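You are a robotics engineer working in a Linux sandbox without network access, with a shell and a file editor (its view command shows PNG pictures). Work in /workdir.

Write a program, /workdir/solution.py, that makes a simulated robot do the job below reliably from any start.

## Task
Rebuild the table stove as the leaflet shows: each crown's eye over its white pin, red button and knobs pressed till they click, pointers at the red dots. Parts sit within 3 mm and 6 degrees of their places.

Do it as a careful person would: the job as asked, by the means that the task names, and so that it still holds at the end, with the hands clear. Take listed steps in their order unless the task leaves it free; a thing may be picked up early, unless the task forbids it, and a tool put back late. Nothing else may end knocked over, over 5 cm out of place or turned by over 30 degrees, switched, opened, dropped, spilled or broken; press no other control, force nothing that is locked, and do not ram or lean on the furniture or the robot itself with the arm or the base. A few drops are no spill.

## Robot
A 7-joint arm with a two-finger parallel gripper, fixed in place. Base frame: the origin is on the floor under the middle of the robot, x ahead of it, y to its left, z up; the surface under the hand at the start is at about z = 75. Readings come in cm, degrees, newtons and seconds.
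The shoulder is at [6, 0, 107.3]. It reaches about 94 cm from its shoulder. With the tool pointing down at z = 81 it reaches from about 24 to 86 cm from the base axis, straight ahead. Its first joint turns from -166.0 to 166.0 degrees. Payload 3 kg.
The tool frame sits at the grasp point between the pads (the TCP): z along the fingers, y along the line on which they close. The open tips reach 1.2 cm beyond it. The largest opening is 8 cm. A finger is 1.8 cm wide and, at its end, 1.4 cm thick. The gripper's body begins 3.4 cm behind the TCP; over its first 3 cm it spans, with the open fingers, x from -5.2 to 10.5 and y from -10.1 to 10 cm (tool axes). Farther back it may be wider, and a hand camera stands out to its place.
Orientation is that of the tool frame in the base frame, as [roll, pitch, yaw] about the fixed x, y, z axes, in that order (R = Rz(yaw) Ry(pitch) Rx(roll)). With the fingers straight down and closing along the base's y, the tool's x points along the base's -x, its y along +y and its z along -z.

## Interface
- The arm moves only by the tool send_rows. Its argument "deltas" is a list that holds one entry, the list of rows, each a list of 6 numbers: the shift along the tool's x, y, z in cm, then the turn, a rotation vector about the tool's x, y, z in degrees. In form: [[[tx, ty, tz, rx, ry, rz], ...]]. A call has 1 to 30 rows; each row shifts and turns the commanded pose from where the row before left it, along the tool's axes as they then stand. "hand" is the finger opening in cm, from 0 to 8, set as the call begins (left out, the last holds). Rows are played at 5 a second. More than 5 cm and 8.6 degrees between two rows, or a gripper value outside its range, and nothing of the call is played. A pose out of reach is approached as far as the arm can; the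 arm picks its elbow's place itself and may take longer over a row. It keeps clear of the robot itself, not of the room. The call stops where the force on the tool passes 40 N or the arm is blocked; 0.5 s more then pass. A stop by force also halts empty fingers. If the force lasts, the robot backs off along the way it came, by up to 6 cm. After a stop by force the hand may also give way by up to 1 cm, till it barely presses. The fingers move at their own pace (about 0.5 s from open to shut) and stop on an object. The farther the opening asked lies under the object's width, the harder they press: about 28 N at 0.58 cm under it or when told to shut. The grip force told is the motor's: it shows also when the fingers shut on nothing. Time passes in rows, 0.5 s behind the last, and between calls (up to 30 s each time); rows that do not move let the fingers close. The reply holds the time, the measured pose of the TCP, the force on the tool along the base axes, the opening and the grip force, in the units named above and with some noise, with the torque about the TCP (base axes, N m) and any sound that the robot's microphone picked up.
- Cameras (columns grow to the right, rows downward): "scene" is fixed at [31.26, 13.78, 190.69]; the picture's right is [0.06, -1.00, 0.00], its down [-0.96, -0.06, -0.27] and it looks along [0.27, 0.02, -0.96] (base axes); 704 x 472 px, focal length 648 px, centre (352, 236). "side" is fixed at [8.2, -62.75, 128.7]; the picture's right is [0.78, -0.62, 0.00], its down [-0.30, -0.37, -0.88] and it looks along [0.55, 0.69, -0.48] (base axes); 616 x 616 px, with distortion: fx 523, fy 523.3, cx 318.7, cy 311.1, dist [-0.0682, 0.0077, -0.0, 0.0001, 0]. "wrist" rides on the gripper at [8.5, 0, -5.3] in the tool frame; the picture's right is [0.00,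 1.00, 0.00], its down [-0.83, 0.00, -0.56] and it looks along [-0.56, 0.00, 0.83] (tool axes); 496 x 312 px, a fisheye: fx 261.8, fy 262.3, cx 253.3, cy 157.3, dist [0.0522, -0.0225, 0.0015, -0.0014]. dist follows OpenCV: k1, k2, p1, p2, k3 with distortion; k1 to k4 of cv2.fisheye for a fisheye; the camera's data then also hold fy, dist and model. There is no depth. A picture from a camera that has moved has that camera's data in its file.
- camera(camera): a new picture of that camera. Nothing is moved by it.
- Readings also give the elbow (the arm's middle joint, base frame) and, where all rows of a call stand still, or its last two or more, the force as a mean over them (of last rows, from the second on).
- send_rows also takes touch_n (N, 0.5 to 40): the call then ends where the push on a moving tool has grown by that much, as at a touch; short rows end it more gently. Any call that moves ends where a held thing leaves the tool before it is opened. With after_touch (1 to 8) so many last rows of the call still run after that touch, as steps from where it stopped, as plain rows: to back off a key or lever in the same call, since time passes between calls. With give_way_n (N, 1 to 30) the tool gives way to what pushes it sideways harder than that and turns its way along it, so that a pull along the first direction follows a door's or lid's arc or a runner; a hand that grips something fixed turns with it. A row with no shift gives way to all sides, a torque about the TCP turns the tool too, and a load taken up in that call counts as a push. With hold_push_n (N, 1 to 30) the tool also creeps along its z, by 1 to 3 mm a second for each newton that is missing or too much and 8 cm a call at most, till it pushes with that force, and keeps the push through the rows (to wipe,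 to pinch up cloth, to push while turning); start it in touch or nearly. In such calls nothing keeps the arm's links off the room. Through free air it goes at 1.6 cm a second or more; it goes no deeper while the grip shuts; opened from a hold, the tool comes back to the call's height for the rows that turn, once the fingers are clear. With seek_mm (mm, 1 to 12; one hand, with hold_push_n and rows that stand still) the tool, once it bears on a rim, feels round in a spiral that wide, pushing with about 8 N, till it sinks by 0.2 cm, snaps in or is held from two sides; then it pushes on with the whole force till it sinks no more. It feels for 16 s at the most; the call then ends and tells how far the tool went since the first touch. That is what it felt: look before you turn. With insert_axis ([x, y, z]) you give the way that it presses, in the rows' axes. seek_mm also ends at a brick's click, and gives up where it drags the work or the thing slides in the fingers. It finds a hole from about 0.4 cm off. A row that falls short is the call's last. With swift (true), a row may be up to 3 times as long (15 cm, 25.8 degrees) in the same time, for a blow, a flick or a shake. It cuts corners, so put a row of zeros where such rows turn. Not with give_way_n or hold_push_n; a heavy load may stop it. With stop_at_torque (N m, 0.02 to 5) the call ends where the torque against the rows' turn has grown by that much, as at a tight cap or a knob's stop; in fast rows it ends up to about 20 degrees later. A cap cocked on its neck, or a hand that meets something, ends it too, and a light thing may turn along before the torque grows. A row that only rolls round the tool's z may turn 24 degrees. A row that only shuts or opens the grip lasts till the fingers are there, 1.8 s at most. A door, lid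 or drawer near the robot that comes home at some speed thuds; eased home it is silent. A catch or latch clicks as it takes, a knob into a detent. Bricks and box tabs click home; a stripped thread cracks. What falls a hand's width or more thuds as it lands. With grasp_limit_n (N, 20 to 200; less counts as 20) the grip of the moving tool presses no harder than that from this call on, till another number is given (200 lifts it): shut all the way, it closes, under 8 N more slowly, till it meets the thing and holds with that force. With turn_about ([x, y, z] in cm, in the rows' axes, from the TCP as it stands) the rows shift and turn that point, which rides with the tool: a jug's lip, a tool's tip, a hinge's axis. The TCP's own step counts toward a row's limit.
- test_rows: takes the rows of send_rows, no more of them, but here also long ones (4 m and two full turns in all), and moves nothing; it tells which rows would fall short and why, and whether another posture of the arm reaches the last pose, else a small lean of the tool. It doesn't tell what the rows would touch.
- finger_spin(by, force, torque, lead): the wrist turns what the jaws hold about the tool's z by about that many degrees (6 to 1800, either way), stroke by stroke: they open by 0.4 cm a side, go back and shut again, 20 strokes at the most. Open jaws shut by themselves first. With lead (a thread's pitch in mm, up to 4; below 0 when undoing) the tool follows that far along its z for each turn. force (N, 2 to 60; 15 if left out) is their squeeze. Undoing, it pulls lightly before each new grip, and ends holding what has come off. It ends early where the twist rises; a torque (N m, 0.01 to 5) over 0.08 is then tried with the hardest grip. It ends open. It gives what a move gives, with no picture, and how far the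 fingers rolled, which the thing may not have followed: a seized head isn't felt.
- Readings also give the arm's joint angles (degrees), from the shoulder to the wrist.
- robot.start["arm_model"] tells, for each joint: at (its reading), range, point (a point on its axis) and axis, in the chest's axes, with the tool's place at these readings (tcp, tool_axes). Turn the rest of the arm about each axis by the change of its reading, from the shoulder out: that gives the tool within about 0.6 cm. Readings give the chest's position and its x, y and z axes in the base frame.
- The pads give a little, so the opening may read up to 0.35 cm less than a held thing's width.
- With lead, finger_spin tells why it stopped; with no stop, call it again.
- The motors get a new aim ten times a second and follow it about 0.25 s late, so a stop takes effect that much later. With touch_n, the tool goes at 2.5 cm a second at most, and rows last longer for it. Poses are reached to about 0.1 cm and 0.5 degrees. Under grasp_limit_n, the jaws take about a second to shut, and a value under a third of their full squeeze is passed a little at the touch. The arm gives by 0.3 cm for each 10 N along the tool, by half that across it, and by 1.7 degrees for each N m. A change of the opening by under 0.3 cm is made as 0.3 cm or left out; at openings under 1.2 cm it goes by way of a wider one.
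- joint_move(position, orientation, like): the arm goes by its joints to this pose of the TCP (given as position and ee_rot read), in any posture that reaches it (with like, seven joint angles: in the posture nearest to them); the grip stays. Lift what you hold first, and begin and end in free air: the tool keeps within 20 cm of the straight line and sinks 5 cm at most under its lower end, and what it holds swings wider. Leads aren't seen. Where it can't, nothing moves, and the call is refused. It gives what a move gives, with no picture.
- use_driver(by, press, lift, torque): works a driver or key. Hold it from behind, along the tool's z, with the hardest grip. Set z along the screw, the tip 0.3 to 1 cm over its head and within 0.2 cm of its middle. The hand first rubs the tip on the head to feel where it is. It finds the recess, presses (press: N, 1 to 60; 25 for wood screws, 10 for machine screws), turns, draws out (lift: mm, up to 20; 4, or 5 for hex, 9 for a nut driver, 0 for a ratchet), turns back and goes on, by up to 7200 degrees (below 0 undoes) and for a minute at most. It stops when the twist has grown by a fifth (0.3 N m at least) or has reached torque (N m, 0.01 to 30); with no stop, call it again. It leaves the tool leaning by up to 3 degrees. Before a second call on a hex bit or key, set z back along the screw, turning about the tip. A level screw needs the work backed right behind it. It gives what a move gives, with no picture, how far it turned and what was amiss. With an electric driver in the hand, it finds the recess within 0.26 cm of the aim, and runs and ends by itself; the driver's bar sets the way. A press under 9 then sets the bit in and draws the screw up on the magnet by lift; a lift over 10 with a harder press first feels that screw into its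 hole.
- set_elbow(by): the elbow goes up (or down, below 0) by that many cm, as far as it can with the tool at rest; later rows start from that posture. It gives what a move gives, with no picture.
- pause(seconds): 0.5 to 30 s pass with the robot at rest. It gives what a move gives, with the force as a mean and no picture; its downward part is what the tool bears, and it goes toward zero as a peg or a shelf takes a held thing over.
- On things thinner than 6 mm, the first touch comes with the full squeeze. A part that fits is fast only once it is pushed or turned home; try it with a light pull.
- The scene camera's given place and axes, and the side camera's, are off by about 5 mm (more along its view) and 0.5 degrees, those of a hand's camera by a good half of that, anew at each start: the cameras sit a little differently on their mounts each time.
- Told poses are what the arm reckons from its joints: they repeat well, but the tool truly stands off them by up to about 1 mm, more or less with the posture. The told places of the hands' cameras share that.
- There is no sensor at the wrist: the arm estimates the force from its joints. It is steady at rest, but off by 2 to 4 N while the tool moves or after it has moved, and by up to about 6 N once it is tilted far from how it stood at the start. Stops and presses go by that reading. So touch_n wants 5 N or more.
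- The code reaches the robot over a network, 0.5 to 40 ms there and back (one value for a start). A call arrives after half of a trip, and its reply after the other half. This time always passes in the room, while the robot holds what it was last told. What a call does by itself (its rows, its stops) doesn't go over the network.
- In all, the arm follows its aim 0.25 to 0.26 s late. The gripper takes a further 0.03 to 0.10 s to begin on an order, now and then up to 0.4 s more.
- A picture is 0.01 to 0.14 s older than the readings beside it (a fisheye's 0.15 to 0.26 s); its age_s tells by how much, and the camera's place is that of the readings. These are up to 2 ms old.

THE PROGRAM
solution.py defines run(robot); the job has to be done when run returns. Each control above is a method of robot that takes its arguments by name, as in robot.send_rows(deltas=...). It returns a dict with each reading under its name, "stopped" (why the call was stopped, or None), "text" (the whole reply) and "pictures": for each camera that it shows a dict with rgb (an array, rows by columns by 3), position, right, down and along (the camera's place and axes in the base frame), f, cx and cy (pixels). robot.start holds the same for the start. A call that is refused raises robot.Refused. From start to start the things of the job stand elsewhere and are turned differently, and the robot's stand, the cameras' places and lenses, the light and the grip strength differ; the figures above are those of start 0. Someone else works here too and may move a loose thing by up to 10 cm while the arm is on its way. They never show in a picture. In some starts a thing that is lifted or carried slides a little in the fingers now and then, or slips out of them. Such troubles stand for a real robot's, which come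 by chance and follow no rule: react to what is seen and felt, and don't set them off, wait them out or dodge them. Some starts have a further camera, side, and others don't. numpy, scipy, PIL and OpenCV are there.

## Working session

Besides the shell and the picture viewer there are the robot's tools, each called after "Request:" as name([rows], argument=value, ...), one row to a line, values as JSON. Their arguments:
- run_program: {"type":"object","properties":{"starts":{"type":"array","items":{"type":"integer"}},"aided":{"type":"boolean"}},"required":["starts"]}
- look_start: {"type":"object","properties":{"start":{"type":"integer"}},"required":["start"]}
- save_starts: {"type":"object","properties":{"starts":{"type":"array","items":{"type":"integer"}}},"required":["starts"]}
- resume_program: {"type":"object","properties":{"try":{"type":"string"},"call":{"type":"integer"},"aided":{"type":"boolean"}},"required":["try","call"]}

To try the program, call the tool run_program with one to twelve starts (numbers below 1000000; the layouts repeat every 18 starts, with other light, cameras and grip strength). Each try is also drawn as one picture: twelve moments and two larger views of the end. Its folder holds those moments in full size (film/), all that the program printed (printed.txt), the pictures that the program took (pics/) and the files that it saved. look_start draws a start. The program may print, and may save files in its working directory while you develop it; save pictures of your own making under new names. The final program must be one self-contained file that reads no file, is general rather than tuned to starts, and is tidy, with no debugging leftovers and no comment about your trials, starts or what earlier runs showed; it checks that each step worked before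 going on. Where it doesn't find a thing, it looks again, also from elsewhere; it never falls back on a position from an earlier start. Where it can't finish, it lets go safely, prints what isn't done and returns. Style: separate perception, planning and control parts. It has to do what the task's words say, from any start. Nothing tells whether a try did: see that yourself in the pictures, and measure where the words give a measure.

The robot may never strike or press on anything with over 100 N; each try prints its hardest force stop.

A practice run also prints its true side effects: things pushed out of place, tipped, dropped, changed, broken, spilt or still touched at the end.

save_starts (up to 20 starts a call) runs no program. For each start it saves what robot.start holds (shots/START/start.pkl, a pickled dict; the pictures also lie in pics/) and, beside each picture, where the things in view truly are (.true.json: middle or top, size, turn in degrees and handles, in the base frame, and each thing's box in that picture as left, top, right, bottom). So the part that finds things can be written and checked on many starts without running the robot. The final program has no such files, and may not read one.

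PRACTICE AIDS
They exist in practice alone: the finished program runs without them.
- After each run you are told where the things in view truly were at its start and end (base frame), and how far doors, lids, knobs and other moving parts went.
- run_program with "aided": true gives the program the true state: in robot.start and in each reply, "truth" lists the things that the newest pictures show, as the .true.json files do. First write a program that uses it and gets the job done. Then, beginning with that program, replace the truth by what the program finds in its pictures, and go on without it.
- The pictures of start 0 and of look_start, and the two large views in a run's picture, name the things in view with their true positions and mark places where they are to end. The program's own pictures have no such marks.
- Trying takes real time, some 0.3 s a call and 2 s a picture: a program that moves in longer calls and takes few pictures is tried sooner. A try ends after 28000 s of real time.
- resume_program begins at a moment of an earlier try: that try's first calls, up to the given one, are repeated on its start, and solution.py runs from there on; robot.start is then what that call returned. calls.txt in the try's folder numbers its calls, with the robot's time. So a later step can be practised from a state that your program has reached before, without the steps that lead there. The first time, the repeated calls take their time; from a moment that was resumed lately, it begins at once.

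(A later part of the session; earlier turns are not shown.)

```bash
            self.play([self.pose] * 4, hand=float(opening))
''')
f='/workdir/src/d_perception.py'
between(f,'def find_stove(view):','def find_board(','''def find_stove(view, seated=()):
    """Search a whole picture for the stove with the solids of its seated parts."""
    middle = view.at_level(view.centre, TABLE_LEVEL + BOARD_HEIGHT + STOVE_HEIGHT)
    guesses = [pose(middle) @ turn("z", yaw) for yaw in range(0, 360, 6)]
    span = 0.4 * np.linalg.norm(middle - view.eye)
    sketch, fittings = (Model([*model.solids, *seated]) for model in (STOVE_SKETCH, FITTINGS))
    rough = best_fits(sketch, guesses, [view], span, leeway(3, 3, 2, 2, 2, 10), 4, reaches=COARSE)[0]
    return fit(fittings, rough.pose, [view], leeway(1, 1, 1, 2, 2, 3))


''')
sub(f,'''    def fixed_bodies(''','''    def seated_solids(self):
        """The solids of the seated parts, in the stove's frame."""
        return [solid.moved(p.seat) for p in self.parts if p.seated for solid in p.kind.model.solids]

    def fixed_bodies(''')
sub('/workdir/src/g_task.py','seated_models()','seated_solids()')
sub('/workdir/src/a_geometry.py','''        self.tone, self.trust = tone, trust

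''','''        self.tone, self.trust = tone, trust

    def moved(self, T):
        solid = copy.copy(self)
        solid.frame, solid.back = T @ self.frame, inverse(T @ self.frame)
        return solid

''')
sub('/workdir/src/e_planning.py','pinch(np.eye(4), 0.55, tilt, 2 * kind.radius, 0.5)','pinch(np.eye(4), 0.78, tilt, 2 * kind.radius, 0.5)')
f='/workdir/dev/tail.py'
between(f,"_wrap(None,'plan_grasp'","_run=run",'''_wrap(None,'plan_grasp',lambda r,room,p,*a:f"{p.name} "+(f"cost {r.grasp.cost:.1f} {_U(r.grasp.take@DOWN)} {_desc(r.source@r.grasp.take)}" if r else 'NONE'))
_wrap(None,'plan_set_down',lambda r,room,k,g,s:f"{_P(r)} {_desc(r@g.hold)}")
_wrap(Workplace,'candidates',lambda r,w,p,v:f"{p.name} {[np.round(x,1).tolist() for x in r]}")
_wrap(Job,'insert',lambda r,j,p,n:f"{p.name} {r} left {_U(inverse(j.over_seat(p,0))@j.arm.pose)} {_desc(j.arm.pose)} j7 {j.arm.roll}")
_wrap(Job,'sits_well',lambda r,j,p,v,l:f"{p.name} {r} {len(v)}v {_U(inverse(j.place.stove@p.seat)@p.pose)} sight {share_in_sight(p.kind.model,p.pose,[x.behind(j.place.bodies(p)) for x in v]):.2f}")
_wrap(Job,'advance',lambda r,j,p:f"==== {p.name} {p.seated}")
_wrap(Job,'inspect',lambda r,j:f"==== {[p.name for p in j.place.parts if not p.seated]}")
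_wrap(None,'find_stove',lambda r,*a:f"{r.score:.2f} {_P(r.pose)}")
_fit0=fit; _id0=identify; _ft0=fit_turn
def fit(*a,**k):
    r=_fit0(*a,**k); c=sys._getframe(1).f_code.co_name
    if c in('find_near','track_stove','track_board','survey'): _say('  fit in',c,f"score {r.score:.2f} change {_U(inverse(a[1]@(a[4] if len(a)>4 else np.eye(4)))@r.pose@(a[4] if len(a)>4 else np.eye(4)))}")
    return r
def fit_turn(*a,**k):
    r=_ft0(*a,**k); c=sys._getframe(1).f_code.co_name
    if c in('approach','sits_well','find_in_hand') and (a[0].marks or c!='find_in_hand'): _say('  turn in',c,f"score {r.score:.2f} marks {marks_seen(a[0],r.pose,a[2]):.2f} change {_U(inverse(a[1])@r.pose)}")
    return r
def identify(*a,**k):
    r=_id0(*a,**k)
    if sys._getframe(1).f_code.co_name=='find_near': _say('  identify',f"{len(a[2])} views score {r.score:.2f} marks {marks_seen(a[0],r.pose,a[2]):.2f} {_P(r.pose)}")
    return r
''')
P
cd /workdir; ./build.sh dev; cat > dev/p6.py <<'P'
exec(open('/workdir/dev/lib.py').read())
sh=np.array([6,0,107.3])
for i in map(int,sys.argv[1:]):
    w=place_of(i); print('---',i); cur=parking(-65)
    if i==6: b=w.parts[-1]; b.pose=shift(44,-15.2,75.9)@turn('z',120)@turn('y',90)@shift(z=-.9)
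    for p in w.parts:
        t0=time.time(); room=Room(w,sh,p); plan=plan_grasp(room,p,twins(p.kind,w.stove@p.seat))
        if plan is None:
            plan=plan_grasp(room,p); print(p.name,'no direct plan; aside:',plan and (round(plan.grasp.cost,1),U(plan.grasp.take@DOWN),desc(sh,plan.source@plan.grasp.take)),round(time.time()-t0,1))
            if plan:
                r=plan_set_down(room,p.kind,plan.grasp,free_spots(w,room,p)[:16:4]); print('    down',P(r),desc(sh,r@plan.grasp.hold),round(time.time()-t0,1))
        else:
            g=plan.grasp; a=backed_off(plan.source@g.take,4); _,goal=plan_release(room,p.kind,twins(p.kind,w.stove@p.seat),g); b=goal@shift(z=ENTRY[p.kind]+2.5)@g.hold
            t1=time.time(); l0=route(Room(w,sh),cur,Posture(sh,cur).roll,a,8); legs=route(room,a,Posture(sh,a).roll,b,g.width,carry(inverse(g.hold),cloud_of(p.kind.model,1.0)))
            mx=max(gap(A,B)[0] for L in legs for A,B in zip(L,L[1:])) if legs else 0
            print(f'{p.name:18s}',l0 and [len(l) for l in l0],legs and [len(l) for l in legs],round(mx,1),legs and round(max(T[2,3] for L in legs for T in L),1),round(t1-t0,1),round(time.time()-t1,2)); cur=b
        p.pose=w.stove@p.seat; p.seated=True
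P
export OMP_NUM_THREADS=1 OPENBLAS_NUM_THREADS=1; python dev/p6.py 2 6 | cut -c1-200
```

```text
import 0.9
--- 2
left drip ring     [38, 5] [1, 14, 1] 2.2 88.6 0.3 0.07
right drip ring    [1, 17, 5] [1, 16, 1] 2.2 87.6 0.3 0.05
large crown no direct plan; aside: (np.float64(0.8), '[0.40 -0.28 2.25 | 7.3 23.2 -34.5]', 'head -150 lean 24 reach 70.0 bend 31 swiv 1 roll -184') 0.6
    down (50.21 48.69 75.00 yaw 15.0 lean 0.0) head -20 lean 24 reach 62.0 bend 57 swiv 17 roll 46 0.7
small crown        [1, 7, 5] [28] 1.1 88.0 0.1 0.06
large lid          [10, 5] [1, 20] 1.2 88.7 2.1 0.05
small lid          [19, 5] [1, 15] 1.3 88.7 0.4 0.05
left pan support   [29, 4] [37, 2] 1.9 97.0 0.0 0.09
right pan support  [1, 27, 5] [25, 2] 1.9 90.5 0.0 0.07
left knob          [23, 6] [2, 10, 1] 2.5 90.6 0.2 0.05
right knob         [1, 10, 6] [2, 10, 1] 2.5 90.6 0.1 0.03
red button         [1, 18, 7] [1, 17] 2.1 89.6 0.3 0.05
--- 6
left drip ring     [13, 5] [1, 16, 1] 2.2 88.1 0.3 0.04
right drip ring    [1, 15, 5] [2, 17, 1] 2.4 89.0 0.6 0.05
large crown        [1, 30, 4] [1, 22] 2.0 88.0 0.2 0.07
small crown        [18, 4] [21] 2.3 88.0 0.0 0.05
large lid          [8, 5] [2, 16] 2.4 88.7 0.4 0.04
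small lid          [7, 5] [2, 16] 2.4 88.7 0.3 0.03
left pan support   [13, 3] [21, 2] 2.0 90.5 0.0 0.05
right pan support  [33, 5] [33, 2] 1.9 90.5 0.0 0.09
left knob          [12, 6] [20] 2.6 90.8 0.0 0.05
right knob         [1, 10, 6] [2, 19] 2.5 90.6 0.0 0.04
red button no direct plan; aside: (19.7, '[0.90 0.00 0.72 | 0.0 96.0 0.0]', 'head -60 lean 6 reach 35.4 bend 17 swiv 10 roll 26') 0.2
    down (45.20 -19.29 76.08 yaw -90.0 lean 40.0) head -90 lean 56 reach 49.9 bend 73 swiv 44 roll 18 0.7
```

```bash
cd /workdir && wc -l src/*.py && cat src/0_head.py src/a_geometry.py src/b_models.py
```

```text
   19 src/0_head.py
  280 src/a_geometry.py
  144 src/b_models.py
  258 src/c_camera.py
  363 src/d_perception.py
  360 src/e_planning.py
  113 src/f_control.py
  468 src/g_task.py
 2005 total
"""Rebuild the table stove in the leaflet's order.

The things are found by fitting edge models to the pictures of the scene camera
and the wrist camera.  Each part is taken with a grasp that also suits its seat,
measured in the hand, seated by touch and checked by sight.
"""

import collections
import copy
import functools
import itertools
import math
from typing import NamedTuple

import cv2
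import numpy as np
from numpy.lib.stride_tricks import sliding_window_view
from scipy.ndimage import maximum_filter1d
from scipy.spatial.transform import Rotation
# ============================================================================
# Geometry: rigid poses and solids (lengths in cm, poses as 4 x 4 matrices)
# ============================================================================

UP = np.array([0.0, 0.0, 1.0])


def pose(position=(0, 0, 0), rotation=None):
    T = np.eye(4)
    T[:3, 3] = position
    if rotation is not None:
        T[:3, :3] = rotation
    return T


def shift(x=0.0, y=0.0, z=0.0):
    return pose((x, y, z))


def turn(axis, degrees):
    """Rotation about the coordinate axis "x", "y" or "z"."""
    c, s = math.cos(math.radians(degrees)), math.sin(math.radians(degrees))
    i, j = {"x": (1, 2), "y": (2, 0), "z": (0, 1)}[axis]
    T = np.eye(4)
    T[i, i], T[i, j], T[j, i], T[j, j] = c, -s, s, c
    return T


def twist(vector):
    """Pose from a shift and a rotation vector in radians."""
    return pose(vector[:3], Rotation.from_rotvec(vector[3:]).as_matrix())


def untwist(T):
    return np.r_[T[:3, 3], Rotation.from_matrix(T[:3, :3]).as_rotvec()]


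def inverse(T):
    return pose(-T[:3, :3].T @ T[:3, 3], T[:3, :3].T)


def carry(T, points):
    return np.asarray(points) @ T[:3, :3].T + T[:3, 3]


def unit(v):
    return v / (np.linalg.norm(v, axis=-1, keepdims=True) + 1e-12)


def gap(A, B):
    """Distance (cm) and angle (degrees) between two poses."""
    d = untwist(inverse(A) @ B)
    return np.linalg.norm(d[:3]), math.degrees(np.linalg.norm(d[3:]))


def angle_between(a, b):
    return math.degrees(math.acos(np.clip(unit(a) @ unit(b), -1, 1)))


def lean_of(T):
    return angle_between(T[:3, 2], UP)


def yaw_of(T):
    return math.degrees(math.atan2(T[1, 0] - T[0, 1], T[0, 0] + T[1, 1]))


def wrap(degrees, period=360.0):
    return (degrees + period / 2) % period - period / 2


def blend(A, B, share):
    return A @ twist(untwist(inverse(A) @ B) * share)


def spread(length, step):
    """Evenly spaced shares of an interval, about one step apart."""
    n = max(1, int(length / step + 0.6))
    return (np.arange(n) + 0.5) / n


class Solid:
    """A piece of a model, placed by `frame`.

    `tone` tells whether its outline is darker (-1) or lighter (+1) than what
    lies behind it (0: either); `trust` weighs its edges in a fit.  `edges`
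    gives rows of point, tangent, outward direction and an outline flag.
    """

    def __init__(self, frame, tone, trust):
        self.frame = np.eye(4) if frame is None else frame
        self.back = inverse(self.frame)
        self.tone, self.trust = tone, trust

    def moved(self, T):
        solid = copy.copy(self)
        solid.frame, solid.back = T @ self.frame, inverse(T @ self.frame)
        return solid


class Lathe(Solid):
    """A turned solid; its (radius, height) profile runs counter-clockwise."""

    def __init__(self, profile, frame=None, tone=0, trust=1.0, creases=()):
        super().__init__(frame, tone, trust)
        self.start = np.array(profile, float)
        self.run = np.roll(self.start, -1, axis=0) - self.start
        self.normal = unit(self.run[:, ::-1] * [1, -1])
        self.creases = creases
        low, high = self.start[:, 1].min(), self.start[:, 1].max()
        self.middle = np.array([0, 0, (low + high) / 2])
        self.bound = math.hypot(self.start[:, 0].max(), (high - low) / 2)

    def edges(self, eye, step):
        rows = []
        for k, (r, z) in enumerate(self.start):
            if r > 0:
                rows.append(self._rim(k, r, z, eye, step))
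            if abs(self.run[k, 1]) > 1e-6 and r + self.run[k, 0] / 2 > 0:
                rows.append(self._limbs(k, eye, step))
        return np.vstack(rows)

    def _rim(self, k, r, z, eye, step):
        a = 2 * np.pi * spread(max(2 * np.pi * r, 10 * step), step)
        radial = np.c_[np.cos(a), np.sin(a), 0 * a]
        point = radial * r + UP * z
        n0, n1 = (radial * n[0] + UP * n[1] for n in (self.normal[k - 1], self.normal[k]))
        front0, front1 = (np.sum(n * (eye - point), axis=1) > 0 for n in (n0, n1))
        outline = front0 != front1
        keep = outline | (front0 & front1 & (k in self.creases))
        along = np.c_[-radial[:, 1], radial[:, 0], 0 * a]
        return np.c_[point, along, unit(n0 + n1), outline][keep]

    def _limbs(self, k, eye, step):
        (r, z), (nr, nz) = self.start[k], self.normal[k]
        cosine = (nr * r + nz * (z - eye[2])) / (nr * math.hypot(*eye[:2]) + 1e-9)
        length = np.linalg.norm(self.run[k])
        if abs(cosine) >= 1 or nr < 0 or length < step / 2:
            return np.empty((0, 10))
        rows, share = [], spread(length, step)[:, None]
        for side in (-1, 1):
            a = math.atan2(eye[1], eye[0]) + side * math.acos(cosine)
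            radial = np.array([math.cos(a), math.sin(a), 0])
            run = radial * self.run[k, 0] + UP * self.run[k, 1]
            rest = np.r_[unit(run), radial * nr + UP * nz, 1]
            rows.append(np.c_[radial * r + UP * z + share * run, np.tile(rest, (len(share), 1))])
        return np.vstack(rows)

    def hides(self, points, eye):
        """Which points the solid hides from the eye."""
        p, d = points[:, :, None], (eye - points)[:, :, None]
        (r0, z0), (dr, dz) = self.start.T, self.run.T
        dz = np.where(np.abs(dz) < 1e-4, 1e-4, dz)
        a, b = r0 + dr / dz * (p[:, 2] - z0), dr / dz * d[:, 2]
        qa = d[:, 0] ** 2 + d[:, 1] ** 2 - b * b
        qb = p[:, 0] * d[:, 0] + p[:, 1] * d[:, 1] - a * b
        square = qb * qb - qa * (p[:, 0] ** 2 + p[:, 1] ** 2 - a * a)
        root = np.sqrt(np.maximum(square, 0))
        hit = np.zeros(len(points), bool)
        for sign in (-1, 1):
            t = (sign * root - qb) / (qa + 1e-12)
            share = (p[:, 2] + t * d[:, 2] - z0) / dz
            hit |= ((square > 0) & (t > 0) & (t < 1) & (share >= 0) & (share <= 1)).any(axis=1)
        return hit

    def distance(self, points):
        """Signed distance of points from the surface."""
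        q = np.c_[np.hypot(points[:, 0], points[:, 1]), points[:, 2]][:, None] - self.start
        share = np.clip((q * self.run).sum(2) / (self.run ** 2).sum(1), 0, 1)
        far = np.linalg.norm(q - share[:, :, None] * self.run, axis=2)
        far[:, self.start[:, 0] + self.run[:, 0] / 2 <= 0] = np.inf
        rise = q[:, :, 1] / np.where(self.run[:, 1] == 0, 1e-12, self.run[:, 1])
        crossings = ((rise >= 0) & (rise < 1) & (q[:, :, 0] < rise * self.run[:, 0])).sum(1)
        return far.min(1) * np.where(crossings % 2, -1, 1)

    def skin(self, step):
        """Points spread over the surface."""
        rows = []
        for start, run in zip(self.start, self.run):
            count = math.ceil(np.linalg.norm(run) / step)
            for r, z in start + np.arange(count)[:, None] / count * run:
                a = 2 * np.pi * spread(2 * np.pi * r + step, step)
                rows.append(np.c_[r * np.cos(a), r * np.sin(a), z + 0 * a])
        return np.vstack(rows)


class Box(Solid):
    """A box between two corners of its frame."""

    def __init__(self, low, high, frame=None, tone=0, trust=1.0, creases=False):
        super().__init__(frame, tone, trust)
        self.middle = (np.array(high, float) + low) / 2
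        self.half = np.abs(np.array(high, float) - low) / 2
        self.bound = np.linalg.norm(self.half)
        self.creases = creases

    def edges(self, eye, step):
        rows, axes = [np.empty((0, 10))], np.eye(3)
        for k, si, sj in itertools.product(range(3), (-1, 1), (-1, 1)):
            i, j = (k + 1) % 3, (k + 2) % 3
            out = si * axes[i] + sj * axes[j]
            centre = self.middle + out * self.half
            front_i, front_j = si * (eye - centre)[i] > 0, sj * (eye - centre)[j] > 0
            outline = front_i != front_j
            if (outline or (front_i and self.creases)) and self.half[k] > step / 4:
                offset = (2 * spread(2 * self.half[k], step) - 1)[:, None] * self.half[k]
                rest = np.r_[axes[k], unit(out), outline]
                rows.append(np.c_[centre + offset * axes[k], np.tile(rest, (len(offset), 1))])
        return np.vstack(rows)

    def hides(self, points, eye):
        d = eye - points
        d[np.abs(d) < 1e-9] = 1e-9
        t0, t1 = (self.middle - self.half - points) / d, (self.middle + self.half - points) / d
        enter, leave = np.minimum(t0, t1).max(1), np.maximum(t0, t1).min(1)
        return (enter < leave) & (leave > 0) & (enter < 1)

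    def distance(self, points):
        q = np.abs(points - self.middle) - self.half

    def skin(self, step):
        ticks = [np.linspace(-1, 1, math.ceil(2 * h / step) + 1) for h in self.half]
        grid = np.stack(np.meshgrid(*ticks), -1).reshape(-1, 3)
        return self.middle + grid[np.abs(grid).max(1) > 0.999] * self.half


def disc(radius, low, high, **look):
    return Lathe([(0, low), (radius, low), (radius, high), (0, high)], **look)


def tube(inner, outer, low, high, **look):
    return Lathe([(inner, low), (outer, low), (outer, high), (inner, high)], **look)


class Model:
    """Solids that move as one."""

    def __init__(self, solids):
        self.solids = solids
        self.centres = np.array([carry(s.frame, s.middle) for s in solids])
        self.bounds = np.array([s.bound for s in solids])
        self.bound = (np.linalg.norm(self.centres, axis=1) + self.bounds).max()

    def edges(self, eye, step):
        """Edge samples facing the eye: point, tangent, outward, tone, trust."""
        rows = []
        for s in self.solids:
            if s.trust > 0:
                e, R = s.edges(carry(s.back, eye), step), s.frame[:3, :3]
                rows.append(np.c_[carry(s.frame, e[:, :3]), e[:, 3:6] @ R.T, e[:, 6:9] @ R.T,
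                                  e[:, 9] * s.tone, s.trust * (0.5 + 0.5 * e[:, 9])])
        return np.vstack(rows)

    def hides(self, points, eye):
        hidden = np.zeros(len(points), bool)
        rays, offsets = unit(points - eye), self.centres - eye
        aside = (offsets ** 2).sum(1) - (rays @ offsets.T) ** 2
        for s, near in zip(self.solids, (aside < self.bounds ** 2).T):
            near = near & ~hidden
            if near.any():
                hidden[near] = s.hides(carry(s.back, points[near]), carry(s.back, eye))
        return hidden

    def distance(self, points, limit):
        """Distance of each point from the model, up to a limit."""
        least = np.full(len(points), float(limit))
        for s, centre in zip(self.solids, self.centres):
            near = ((points - centre) ** 2).sum(1) < (s.bound + limit) ** 2
            if near.any():
                least[near] = np.minimum(least[near], s.distance(carry(s.back, points[near])))
        return least

    def skin(self, step):
        return np.vstack([carry(s.frame, s.skin(step)) for s in self.solids])


@functools.cache
def cloud_of(model, step):
    return model.skin(step)
# ============================================================================
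# Models: the stove, its parts, the things around it and the hand
# ============================================================================
# The stove's frame lies in the middle of its top, y towards the burners.  A
# part's frame lies in the middle of its foot, y towards its eye or pointer.

TABLE_LEVEL = 75.0
STOVE_HALF, STOVE_HEIGHT = np.array([18.0, 12.0]), 5.55
BOARD_HALF, BOARD_HEIGHT = np.array([43.0, 16.5]), 1.2
LARGE_BURNER, SMALL_BURNER = shift(-8.8, 3.3), shift(8.8, 3.3)
KNOB_SPINDLES, BUTTON_SPINDLE = (shift(-8.8, -8.4), shift(8.8, -8.4)), shift(0, -8.4)
QUARTERS = [turn("z", angle) for angle in (45, 135, 225, 315)]


def burner(frame, cup, bore, pin):
    cup_profile = [(bore, 0.4), (cup, 0.4), (cup, 1.4), (bore, 1.4)]
    return [disc(3.9, 0, 0.4, frame=frame, tone=-1),
            Lathe(cup_profile, frame, trust=0.6, creases=(2, 3)),
            disc(0.22, 0.4, 2.0, frame=frame @ shift(y=pin), trust=0.6),
            *(tube(0.475, 0.8, 0, 0.7, frame=frame @ q @ shift(7), tone=-1) for q in QUARTERS)]


def spindle(frame, height):
    return Lathe([(0, 0), (0.3, 0), (0.3, height - 0.1), (0.2, height), (0, height)], frame, tone=-1)


def dial(frame):
    dots = ((90, 2.75, 0.46), (150, 2.55, 0.27), (185, 2.55, 0.2), (220, 2.55, 0.155))
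    return [spindle(frame, 1.4),
            *(disc(r, 0, 0.02, frame=frame @ turn("z", a) @ shift(d), tone=-1) for a, d, r in dots)]


def slab(half, low, high, **look):
    return Box((*-half, low), (*half, high), **look)


FITTINGS = Model([*burner(LARGE_BURNER, 2.2, 1.6, 3.3), *burner(SMALL_BURNER, 1.8, 1.21, 2.6),
                  *dial(KNOB_SPINDLES[0]), *dial(KNOB_SPINDLES[1]), spindle(BUTTON_SPINDLE, 1.0)])
STOVE_BODY = Model([slab(STOVE_HALF, -STOVE_HEIGHT, 0), Box((10.3, 12, -4), (11.7, 13.8, -1.6), trust=0)])
STOVE_SKETCH = Model([*FITTINGS.solids, slab(STOVE_HALF, -0.4, -0.1)])
BOARD = Model([slab(BOARD_HALF, -BOARD_HEIGHT, 0)])
LEAFLET = Model([Box((-21, 0, -0.2), (21, 31, 0), turn("x", 62))])


def ring_solids():
    profile = [(4.07, 0), (5.15, 0), (5.965, 1.55), (5.71, 1.55), (4.93, 0.25), (4.07, 0.25)]
    return [Lathe(profile, creases=(2, 3, 4, 5))]


def crown_solids(radius, spigot, hole, eye):
    profile = [(0, 0), (spigot, 0), (spigot, 0.9), (radius, 0.9), (radius, 1.3), (radius - 0.025, 2.1),
               (hole, 2.1), (hole, 1.3), (0, 1.3)]
    return [Lathe(profile, creases=(6,)), tube(0.34, 0.66, 0.88, 1.3, frame=shift(y=eye), trust=2.0)]


def lid_solids(radius, spigot):
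    profile = [(0, 0), (spigot, 0), (spigot, 0.7), (radius, 0.7), (radius, 1.39), (radius - 0.5, 1.48), (0, 1.5)]
    return [Lathe(profile)]


def support_solids():
    posts = [disc(0.335, 0, 4.62, frame=q @ shift(7.02), tone=-1) for q in QUARTERS]
    arms = [disc(0.34, 3.67, 7, frame=q @ shift(z=4.28) @ turn("y", 90), tone=-1) for q in QUARTERS]
    return [tube(6.75, 7.25, 1.7, 2.34, tone=-1), *posts, *arms]


def knob_solids():
    return [disc(1.8, 0, 0.8, tone=-1),
            Box((-0.6, -1.7, 0.8), (0.6, 1.7, 1.5), tone=-1, trust=0.3),
            Box((-0.55, -1.68, 1.5), (0.55, 1.68, 2.5), tone=-1),
            Box((-0.18, 0.3, 2.53), (0.18, 1.55, 2.55), tone=1, trust=3.0)]


def button_solids():
    profile = [(0.38, 0), (0.895, 0), (0.895, 1.62), (0.7, 1.8), (0, 1.8), (0, 1.0), (0.3, 1.0), (0.3, 0.1)]
    return [Lathe(profile, creases=(0,))]


def is_neutral(r, g, b):
    return np.abs(r - b) < 0.2 * (r + b) + 6


def is_brass(r, g, b):
    return (g - b > 0.36 * (g + b)) & (r - g < 0.27 * (r + g)) & (r > g)


def is_red(r, g, b):
    return r - g > 0.29 * (r + g)


class Kind:
    """A kind of part: a round core, marks that show its turn, and after how many degrees these repeat."""

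    def __init__(self, name, solids, hue, period=0):
        self.name, self.hue, self.period = name, hue, period
        self.model, self.core = Model(solids), Model(solids[:1])
        self.marks = Model(solids[1:]) if period else None
        self.cloud = self.model.skin(0.35)
        self.middle = self.core.centres[0]
        self.radius = np.hypot(*self.core.skin(1).T[:2]).max()
        self.wide = self.radius > 5


RING = Kind("drip ring", ring_solids(), is_neutral)
LARGE_CROWN = Kind("large crown", crown_solids(2.8, 1.47, 1.25, 3.3), is_brass, 360)
SMALL_CROWN = Kind("small crown", crown_solids(2.1, 1.07, 0.86, 2.6), is_brass, 360)
LARGE_LID = Kind("large lid", lid_solids(2.79, 1.15), is_neutral)
SMALL_LID = Kind("small lid", lid_solids(2.09, 0.77), is_neutral)
SUPPORT = Kind("pan support", support_solids(), is_neutral, 90)
KNOB = Kind("knob", knob_solids(), is_neutral, 360)
BUTTON = Kind("red button", button_solids(), is_red)

LEAFLET_STEPS = [
    ("left drip ring", RING, LARGE_BURNER), ("right drip ring", RING, SMALL_BURNER),
    ("large crown", LARGE_CROWN, LARGE_BURNER @ shift(z=0.45)),
    ("small crown", SMALL_CROWN, SMALL_BURNER @ shift(z=0.45)),
    ("large lid", LARGE_LID, LARGE_BURNER @ shift(z=1.78)),
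    ("small lid", SMALL_LID, SMALL_BURNER @ shift(z=1.78)),
    ("left pan support", SUPPORT, LARGE_BURNER), ("right pan support", SUPPORT, SMALL_BURNER),
    ("left knob", KNOB, KNOB_SPINDLES[0]), ("right knob", KNOB, KNOB_SPINDLES[1]),
    ("red button", BUTTON, BUTTON_SPINDLE)]


@functools.cache
def fingers(opening):
    sides = [(s * opening / 2, s) for s in (-1, 1)]
    return Model([*(Box((-0.9, y, -0.6), (0.9, y + 1.4 * s, 1.2)) for y, s in sides),
                  *(Box((-1.05, y + 0.8 * s, -3.4), (1.05, y + 2.65 * s, -0.6)) for y, s in sides)])


def finger_shadow(opening):
    """The fingers with a margin, for masking them out of pictures."""
    sides = [(s * opening / 2, s) for s in (-1, 1)]
    return Model([*(Box((-1.0, y - 0.1 * s, -1.2), (1.0, y + 1.55 * s, 1.3)) for y, s in sides),
                  *(Box((-1.2, y + 0.3 * s, -4.0), (1.2, y + 2.9 * s, -0.8)) for y, s in sides)])


PALM = Model([Box((-2.05, -10.2, -6.5), (2.05, 10.2, -3.4)),
              Box((-2.5, -10.3, -13.5), (2.5, 10.3, -6.5)),
              Box((-5.2, -1.5, -8.3), (-2.5, 1.5, -4.6)),
              Box((-1.4, -1.4, -2.7), (1.4, 1.4, 0.2), shift(8.6, 0, -5.45) @ turn("y", -34.3)),
              Box((2.5, -0.6, -9.8), (9, 0.6, -6.5)),
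              Box((-3.7, -9.5, -14.5), (3.7, 0, -10.3)),
              disc(4.7, -30, -10.3)])
```

```bash
cd /workdir && cat src/c_camera.py
```

```text
# ============================================================================
# Perception: pictures, and fitting a model's edges to them
# ============================================================================

GAMMA = 2.2
EDGE_NOISE = 0.6
GREY_AND_HUES = np.array([[1 / 3, 0.6, 0.35], [1 / 3, 0.0, -0.7], [1 / 3, -0.6, 0.35]], np.float32)


class View:
    """A picture, the camera that took it, and what is known to block it."""

    def __init__(self, picture, correction=None):
        self.rgb = np.asarray(picture["rgb"], np.float32)
        self.told = pose(picture["position"],
                         Rotation.from_matrix(np.column_stack(
                             [picture["right"], picture["down"], picture["along"]])).as_matrix())
        self.place(self.told if correction is None else self.told @ correction)
        self.focal = np.array([picture["f"], picture.get("fy", picture["f"])])
        self.centre = np.array([picture["cx"], picture["cy"]]) - 0.5
        self.fisheye = picture.get("model") == "fisheye"
        dist = np.r_[picture.get("dist", []), np.zeros(5)]
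        self.radial = dist[:4] if self.fisheye else np.r_[dist[[0, 1, 4]], 0]
        self.blockers, self.veil, self.fields = [], None, {}
        self.signal = cv2.GaussianBlur((self.rgb / 255) ** GAMMA, (0, 0), 0.7) @ GREY_AND_HUES
        grey = cv2.GaussianBlur(self.rgb.mean(2), (0, 0), 0.7)
        self.grain = float(np.median(np.abs(np.diff(grey, axis=1)))) + 0.15

    def place(self, frame):
        self.frame, self.back, self.eye = frame, inverse(frame), frame[:3, 3]

    def behind(self, bodies):
        """The same view with further bodies, as (model, pose), in the way."""
        view = copy.copy(self)
        view.blockers = [*self.blockers, *bodies]
        return view

    def veiled(self, mask):
        """The same view with the masked pixels counting as hidden."""
        view = copy.copy(self)
        view.veil = mask
        return view

    def distortion(self, radius):
        s, k = radius * radius, self.radial
        return 1 + s * (k[0] + s * (k[1] + s * (k[2] + s * k[3])))

    def project(self, points):
        p = carry(self.back, points)
        aside = np.hypot(p[..., 0], p[..., 1]) + 1e-9
        angle = np.arctan2(aside, p[..., 2])
        radius = np.minimum(angle, 1.5) if self.fisheye else np.tan(np.minimum(angle, 0.96))
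        return p[..., :2] * (radius * self.distortion(radius) / aside)[..., None] * self.focal + self.centre

    def at_level(self, pixels, level):
        """The points at a height that the pixels show."""
        offset = (np.asarray(pixels) - self.centre) / self.focal
        radius = seen = np.linalg.norm(offset, axis=-1, keepdims=True)
        for _ in range(6):
            radius = seen / self.distortion(radius)
        angle = radius if self.fisheye else np.arctan(radius)
        rays = np.concatenate([unit(offset) * np.sin(angle), np.cos(angle)], axis=-1) @ self.frame[:3, :3].T
        return self.eye + rays * (level - self.eye[2]) / np.minimum(rays[..., 2:], -0.05)

    def contains(self, pixels, margin=4):
        size = np.array(self.rgb.shape[1::-1])
        return ((pixels > margin) & (pixels < size - 1 - margin)).all(axis=-1)

    def pick(self, image, points):
        """The values of an image, as large as the picture, where the points appear."""
        columns, rows = np.round(self.project(points)).astype(int).T
        return image[rows, columns]

    def sees(self, points):
        seen = self.contains(self.project(points))
        if self.veil is not None:
            seen[seen] = ~self.pick(self.veil, points[seen])
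        for model, T in self.blockers:
            if seen.any():
                back = inverse(T)
                seen[seen] = ~model.hides(carry(back, points[seen]), carry(back, self.eye))
        return seen

    def pixel_size(self, point):
        return np.linalg.norm(point - self.eye) / self.focal[0]

    def brush(self, size):
        """A round kernel that is about `size` cm wide on the table in the middle of the picture."""
        width = 2 * max(1, round(size / 2 / self.pixel_size(self.at_level(self.centre, TABLE_LEVEL)))) + 1
        return cv2.getStructuringElement(cv2.MORPH_ELLIPSE, (width, width))

    def field(self, stride):
        """Edge directions at every stride-th pixel, as complex numbers of doubled angle."""
        if stride not in self.fields:
            image = cv2.GaussianBlur(self.rgb, (0, 0), 0.6 * stride)[::stride, ::stride] @ GREY_AND_HUES
            gx, gy = (cv2.Sobel(image, cv2.CV_32F, dx, 1 - dx) / 8 for dx in (1, 0))
            z = ((gx + 1j * gy) ** 2).sum(2)
            z /= np.abs(z) + (2.0 + self.grain / stride) ** 2
            self.fields[stride] = cv2.GaussianBlur(z.real, (0, 0), 0.6) + 1j * cv2.GaussianBlur(z.imag, (0, 0), 0.6)
        return self.fields[stride]


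def sample(image, pixels):
    pixels = np.asarray(pixels, np.float32)
    return cv2.remap(image, pixels, None, cv2.INTER_CUBIC, borderMode=cv2.BORDER_REPLICATE)


class Outline:
    """The edges that a model at pose T shows in a view."""

    def __init__(self, model, T, view, spacing=2.5):
        eye = carry(inverse(T), view.eye)
        e = model.edges(eye, spacing * view.pixel_size(T[:3, 3]))
        lifted = e[:, :3] + 0.02 * e[:, 6:9] + 0.03 * unit(eye - e[:, :3])
        seen = ~model.hides(lifted, eye)
        self.whole = max(1.0, e[seen, 10].sum())
        seen[seen] = view.sees(carry(T, lifted[seen]))
        self.view, e = view, e[seen]
        self.points, self.tone, self.trust = e[:, :3], e[:, 9], e[:, 10]
        pixels = self.pixels(T)
        along, out = (view.project(carry(T, self.points + 0.01 * e[:, k:k + 3])) - pixels for k in (3, 6))
        self.normal = unit(along[:, ::-1] * [1, -1])
        self.normal *= np.where((self.normal * out).sum(1) < 0, -1, 1)[:, None]
        self.merit, self.target = np.zeros(len(e)), pixels
        self.links = [(np.linalg.norm(pixels[k:] - pixels[:-k], axis=1) < (k + 0.6) * spacing)
                      & ((self.normal[k:] * self.normal[:-k]).sum(1) > 0.96) for k in (1, 2)]

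    def pool(self, values):
        """Average each sample's values with those of its neighbours along the edge."""
        total, count = values.copy(), np.ones(len(values))
        for k, linked in enumerate(self.links, 1):
            total[k:][linked] += values[:-k][linked]
            total[:-k][linked] += values[k:][linked]
            count[k:] += linked
            count[:-k] += linked
        return total / count[:, None, None], count[:, None]

    def pixels(self, T):
        return self.view.project(carry(T, self.points))

    def search(self, T, reach):
        """Find the picture's edge across each sample, up to `reach` pixels away."""
        if len(self.points) == 0:
            return self
        offsets = np.arange(-reach - 1.5, reach + 1.51, 0.5)
        pixels, along = self.pixels(T), self.normal[:, ::-1] * [1, -1]
        line = pixels[:, None] + offsets[:, None] * self.normal[:, None]
        left, mid, right = (sample(self.view.signal, line + s * along[:, None]) for s in (-1, 0, 1))
        (profile, count), (across, _) = self.pool((left + mid + right) / 3), self.pool(left - right)
        slope = profile[:, 2:] - profile[:, :-2]
        size = np.linalg.norm(slope, axis=2)
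        skew = np.linalg.norm(across, axis=2)[:, 1:-1] / 2
        level = np.maximum(profile[:, 1:-1, 0], 0.002)
        grey = 255 * level ** (1 / GAMMA)
        contrast = size * grey / (GAMMA * level) / (2 * self.view.grain / np.sqrt(count) + 0.012 * grey)
        merit = contrast ** 2 / (1 + contrast ** 2) * size ** 2 / (size ** 2 + 4 * skew ** 2 + 1e-6)
        merit *= np.where(slope[:, :, 0] * self.tone[:, None] > 0.3 * size, 0.15, 1.0)
        before, at, after = size[:, :-2], size[:, 1:-1], size[:, 2:]
        merit = merit[:, 1:-1] * ((at >= before) & (at > after))
        where = offsets[2:-2] + 0.25 * (before - after) / np.minimum(before - 2 * at + after, -1e-6)
        best = np.argmax(merit * contrast[:, 1:-1] ** 0.3 * np.exp(-(offsets[2:-2] / reach) ** 2), axis=1)
        rows = np.arange(len(best))
        self.merit = merit[rows, best]
        self.target = pixels + np.where(self.merit > 0, where[rows, best], 0)[:, None] * self.normal
        return self

    def misses(self, T):
        return ((self.target - self.pixels(T)) * self.normal).sum(1)

    def slopes(self, T, about):
        """Change of each sample's place across its edge with a twist in the model's frame `about`."""
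        pixels = self.pixels(T)
        by_shift = np.column_stack([
            ((self.view.project(carry(T, self.points + 0.01 * axis)) - pixels) * self.normal).sum(1)
            for axis in about[:3, :3].T]) / 0.01
        return np.c_[by_shift, np.cross(carry(inverse(about), self.points), by_shift)]

    def weights(self, misses, reach):
        return self.trust * self.merit / (1 + (misses / max(0.6 * reach, 0.8)) ** 2) ** 2 / EDGE_NOISE ** 2

    def agreement(self, T):
        return (self.trust * self.merit * np.exp(-(self.misses(T) / 1.0) ** 2)).sum()


class Fit(NamedTuple):
    pose: np.ndarray
    score: float


def by_score(fits):
    return sorted(fits, key=lambda f: -f.score)


def leeway(x, y, z, roll, pitch, yaw):
    """Standard deviations of a pose, in cm and degrees."""
    return np.r_[x, y, z, np.radians([roll, pitch, yaw])]


def rate(model, T, views, least=0.35):
    """Share of the model's visible edges that the pictures confirm."""
    outlines = [Outline(model, T, view).search(T, 1.5) for view in views]
    seen = max(sum(o.trust.sum() for o in outlines), least * min(o.whole for o in outlines))
    return sum(o.agreement(T) for o in outlines) / seen


def share_in_sight(model, T, views):
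    """The largest share of a model's edges that one of the views could show."""
    return max(o.trust.sum() / o.whole for o in (Outline(model, T, view) for view in views))


def fit(model, guess, views, slack, about=np.eye(4), reaches=(5, 3.5, 2.5, 2, 1.5), least=0.35):
    """Move the model, within `slack` of the guess, till its edges lie on those of the pictures."""
    T, back = guess, inverse(about)
    for reach in reaches:
        outlines = [Outline(model, T, view).search(T, reach) for view in views]
        slopes = np.vstack([o.slopes(T, about) for o in outlines])
        for _ in range(2):
            misses = [o.misses(T) for o in outlines]
            weighted = slopes.T * np.concatenate([o.weights(m, reach) for o, m in zip(outlines, misses)])
            strain = untwist(back @ inverse(guess) @ T @ about) / slack ** 2
            step = np.linalg.solve(weighted @ slopes + np.diag(slack ** -2.0), weighted @ np.concatenate(misses) - strain)
            T = T @ about @ twist(step) @ back
    return Fit(T, rate(model, T, views, least))


def match(model, T, view, span, stride=1, peaks=1):
    """Slide the model's outline up to `span` cm over the picture; list the best places."""
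    outline = Outline(model, T, view, 2.5 * stride)
    if len(outline.points) == 0:
        return [Fit(T, 0.0)]
    reach = math.ceil(span / view.pixel_size(T[:3, 3]) / stride)
    windows = sliding_window_view(np.pad(view.field(stride), reach + 1), (2 * reach + 1,) * 2)
    columns, rows = np.round(outline.pixels(T) / stride).astype(int).T + 1
    weights = outline.trust * (outline.normal @ [1, -1j]) ** 2 / max(outline.trust.sum(), 0.6 * outline.whole)
    scores = np.tensordot(weights.astype(np.complex64), windows[rows, columns], 1).real.copy()
    rows, columns = np.nonzero(scores >= cv2.dilate(scores, np.ones((9, 9))))
    best = np.argsort(-scores[rows, columns])[:peaks]
    places = view.at_level(view.project(T[:3, 3]) + (np.c_[columns, rows][best] - reach) * stride, T[2, 3])
    return [Fit(pose(place, T[:3, :3]), float(score)) for place, score in zip(places, scores[rows, columns][best])]


def triangulate(matches, views):
    """The point nearest to each view's line of sight to its match."""
    normal, pull = np.zeros((3, 3)), np.zeros(3)
    for (T, score), view in zip(matches, views):
        ray = unit(T[:3, 3] - view.eye)
        across = (np.eye(3) - np.outer(ray, ray) + 0.05 * np.outer(UP, UP)) * max(score, 0.01) ** 2
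        normal, pull = normal + across, pull + across @ T[:3, 3]
    return np.linalg.solve(normal, pull)


def best_fits(model, guesses, views, span, slack, stride=1, keep=4, **options):
    """Match each guess, fit the most promising ones and return them, the best first."""
    matched = []
    for guess in guesses:
        matches = [match(model, guess, view, span, stride)[0] for view in views]
        matched.append(Fit(pose(triangulate(matches, views), guess[:3, :3]), sum(m.score for m in matches)))
    return by_score(fit(model, T, views, slack, **options) for T, _ in by_score(matched)[:keep])
```

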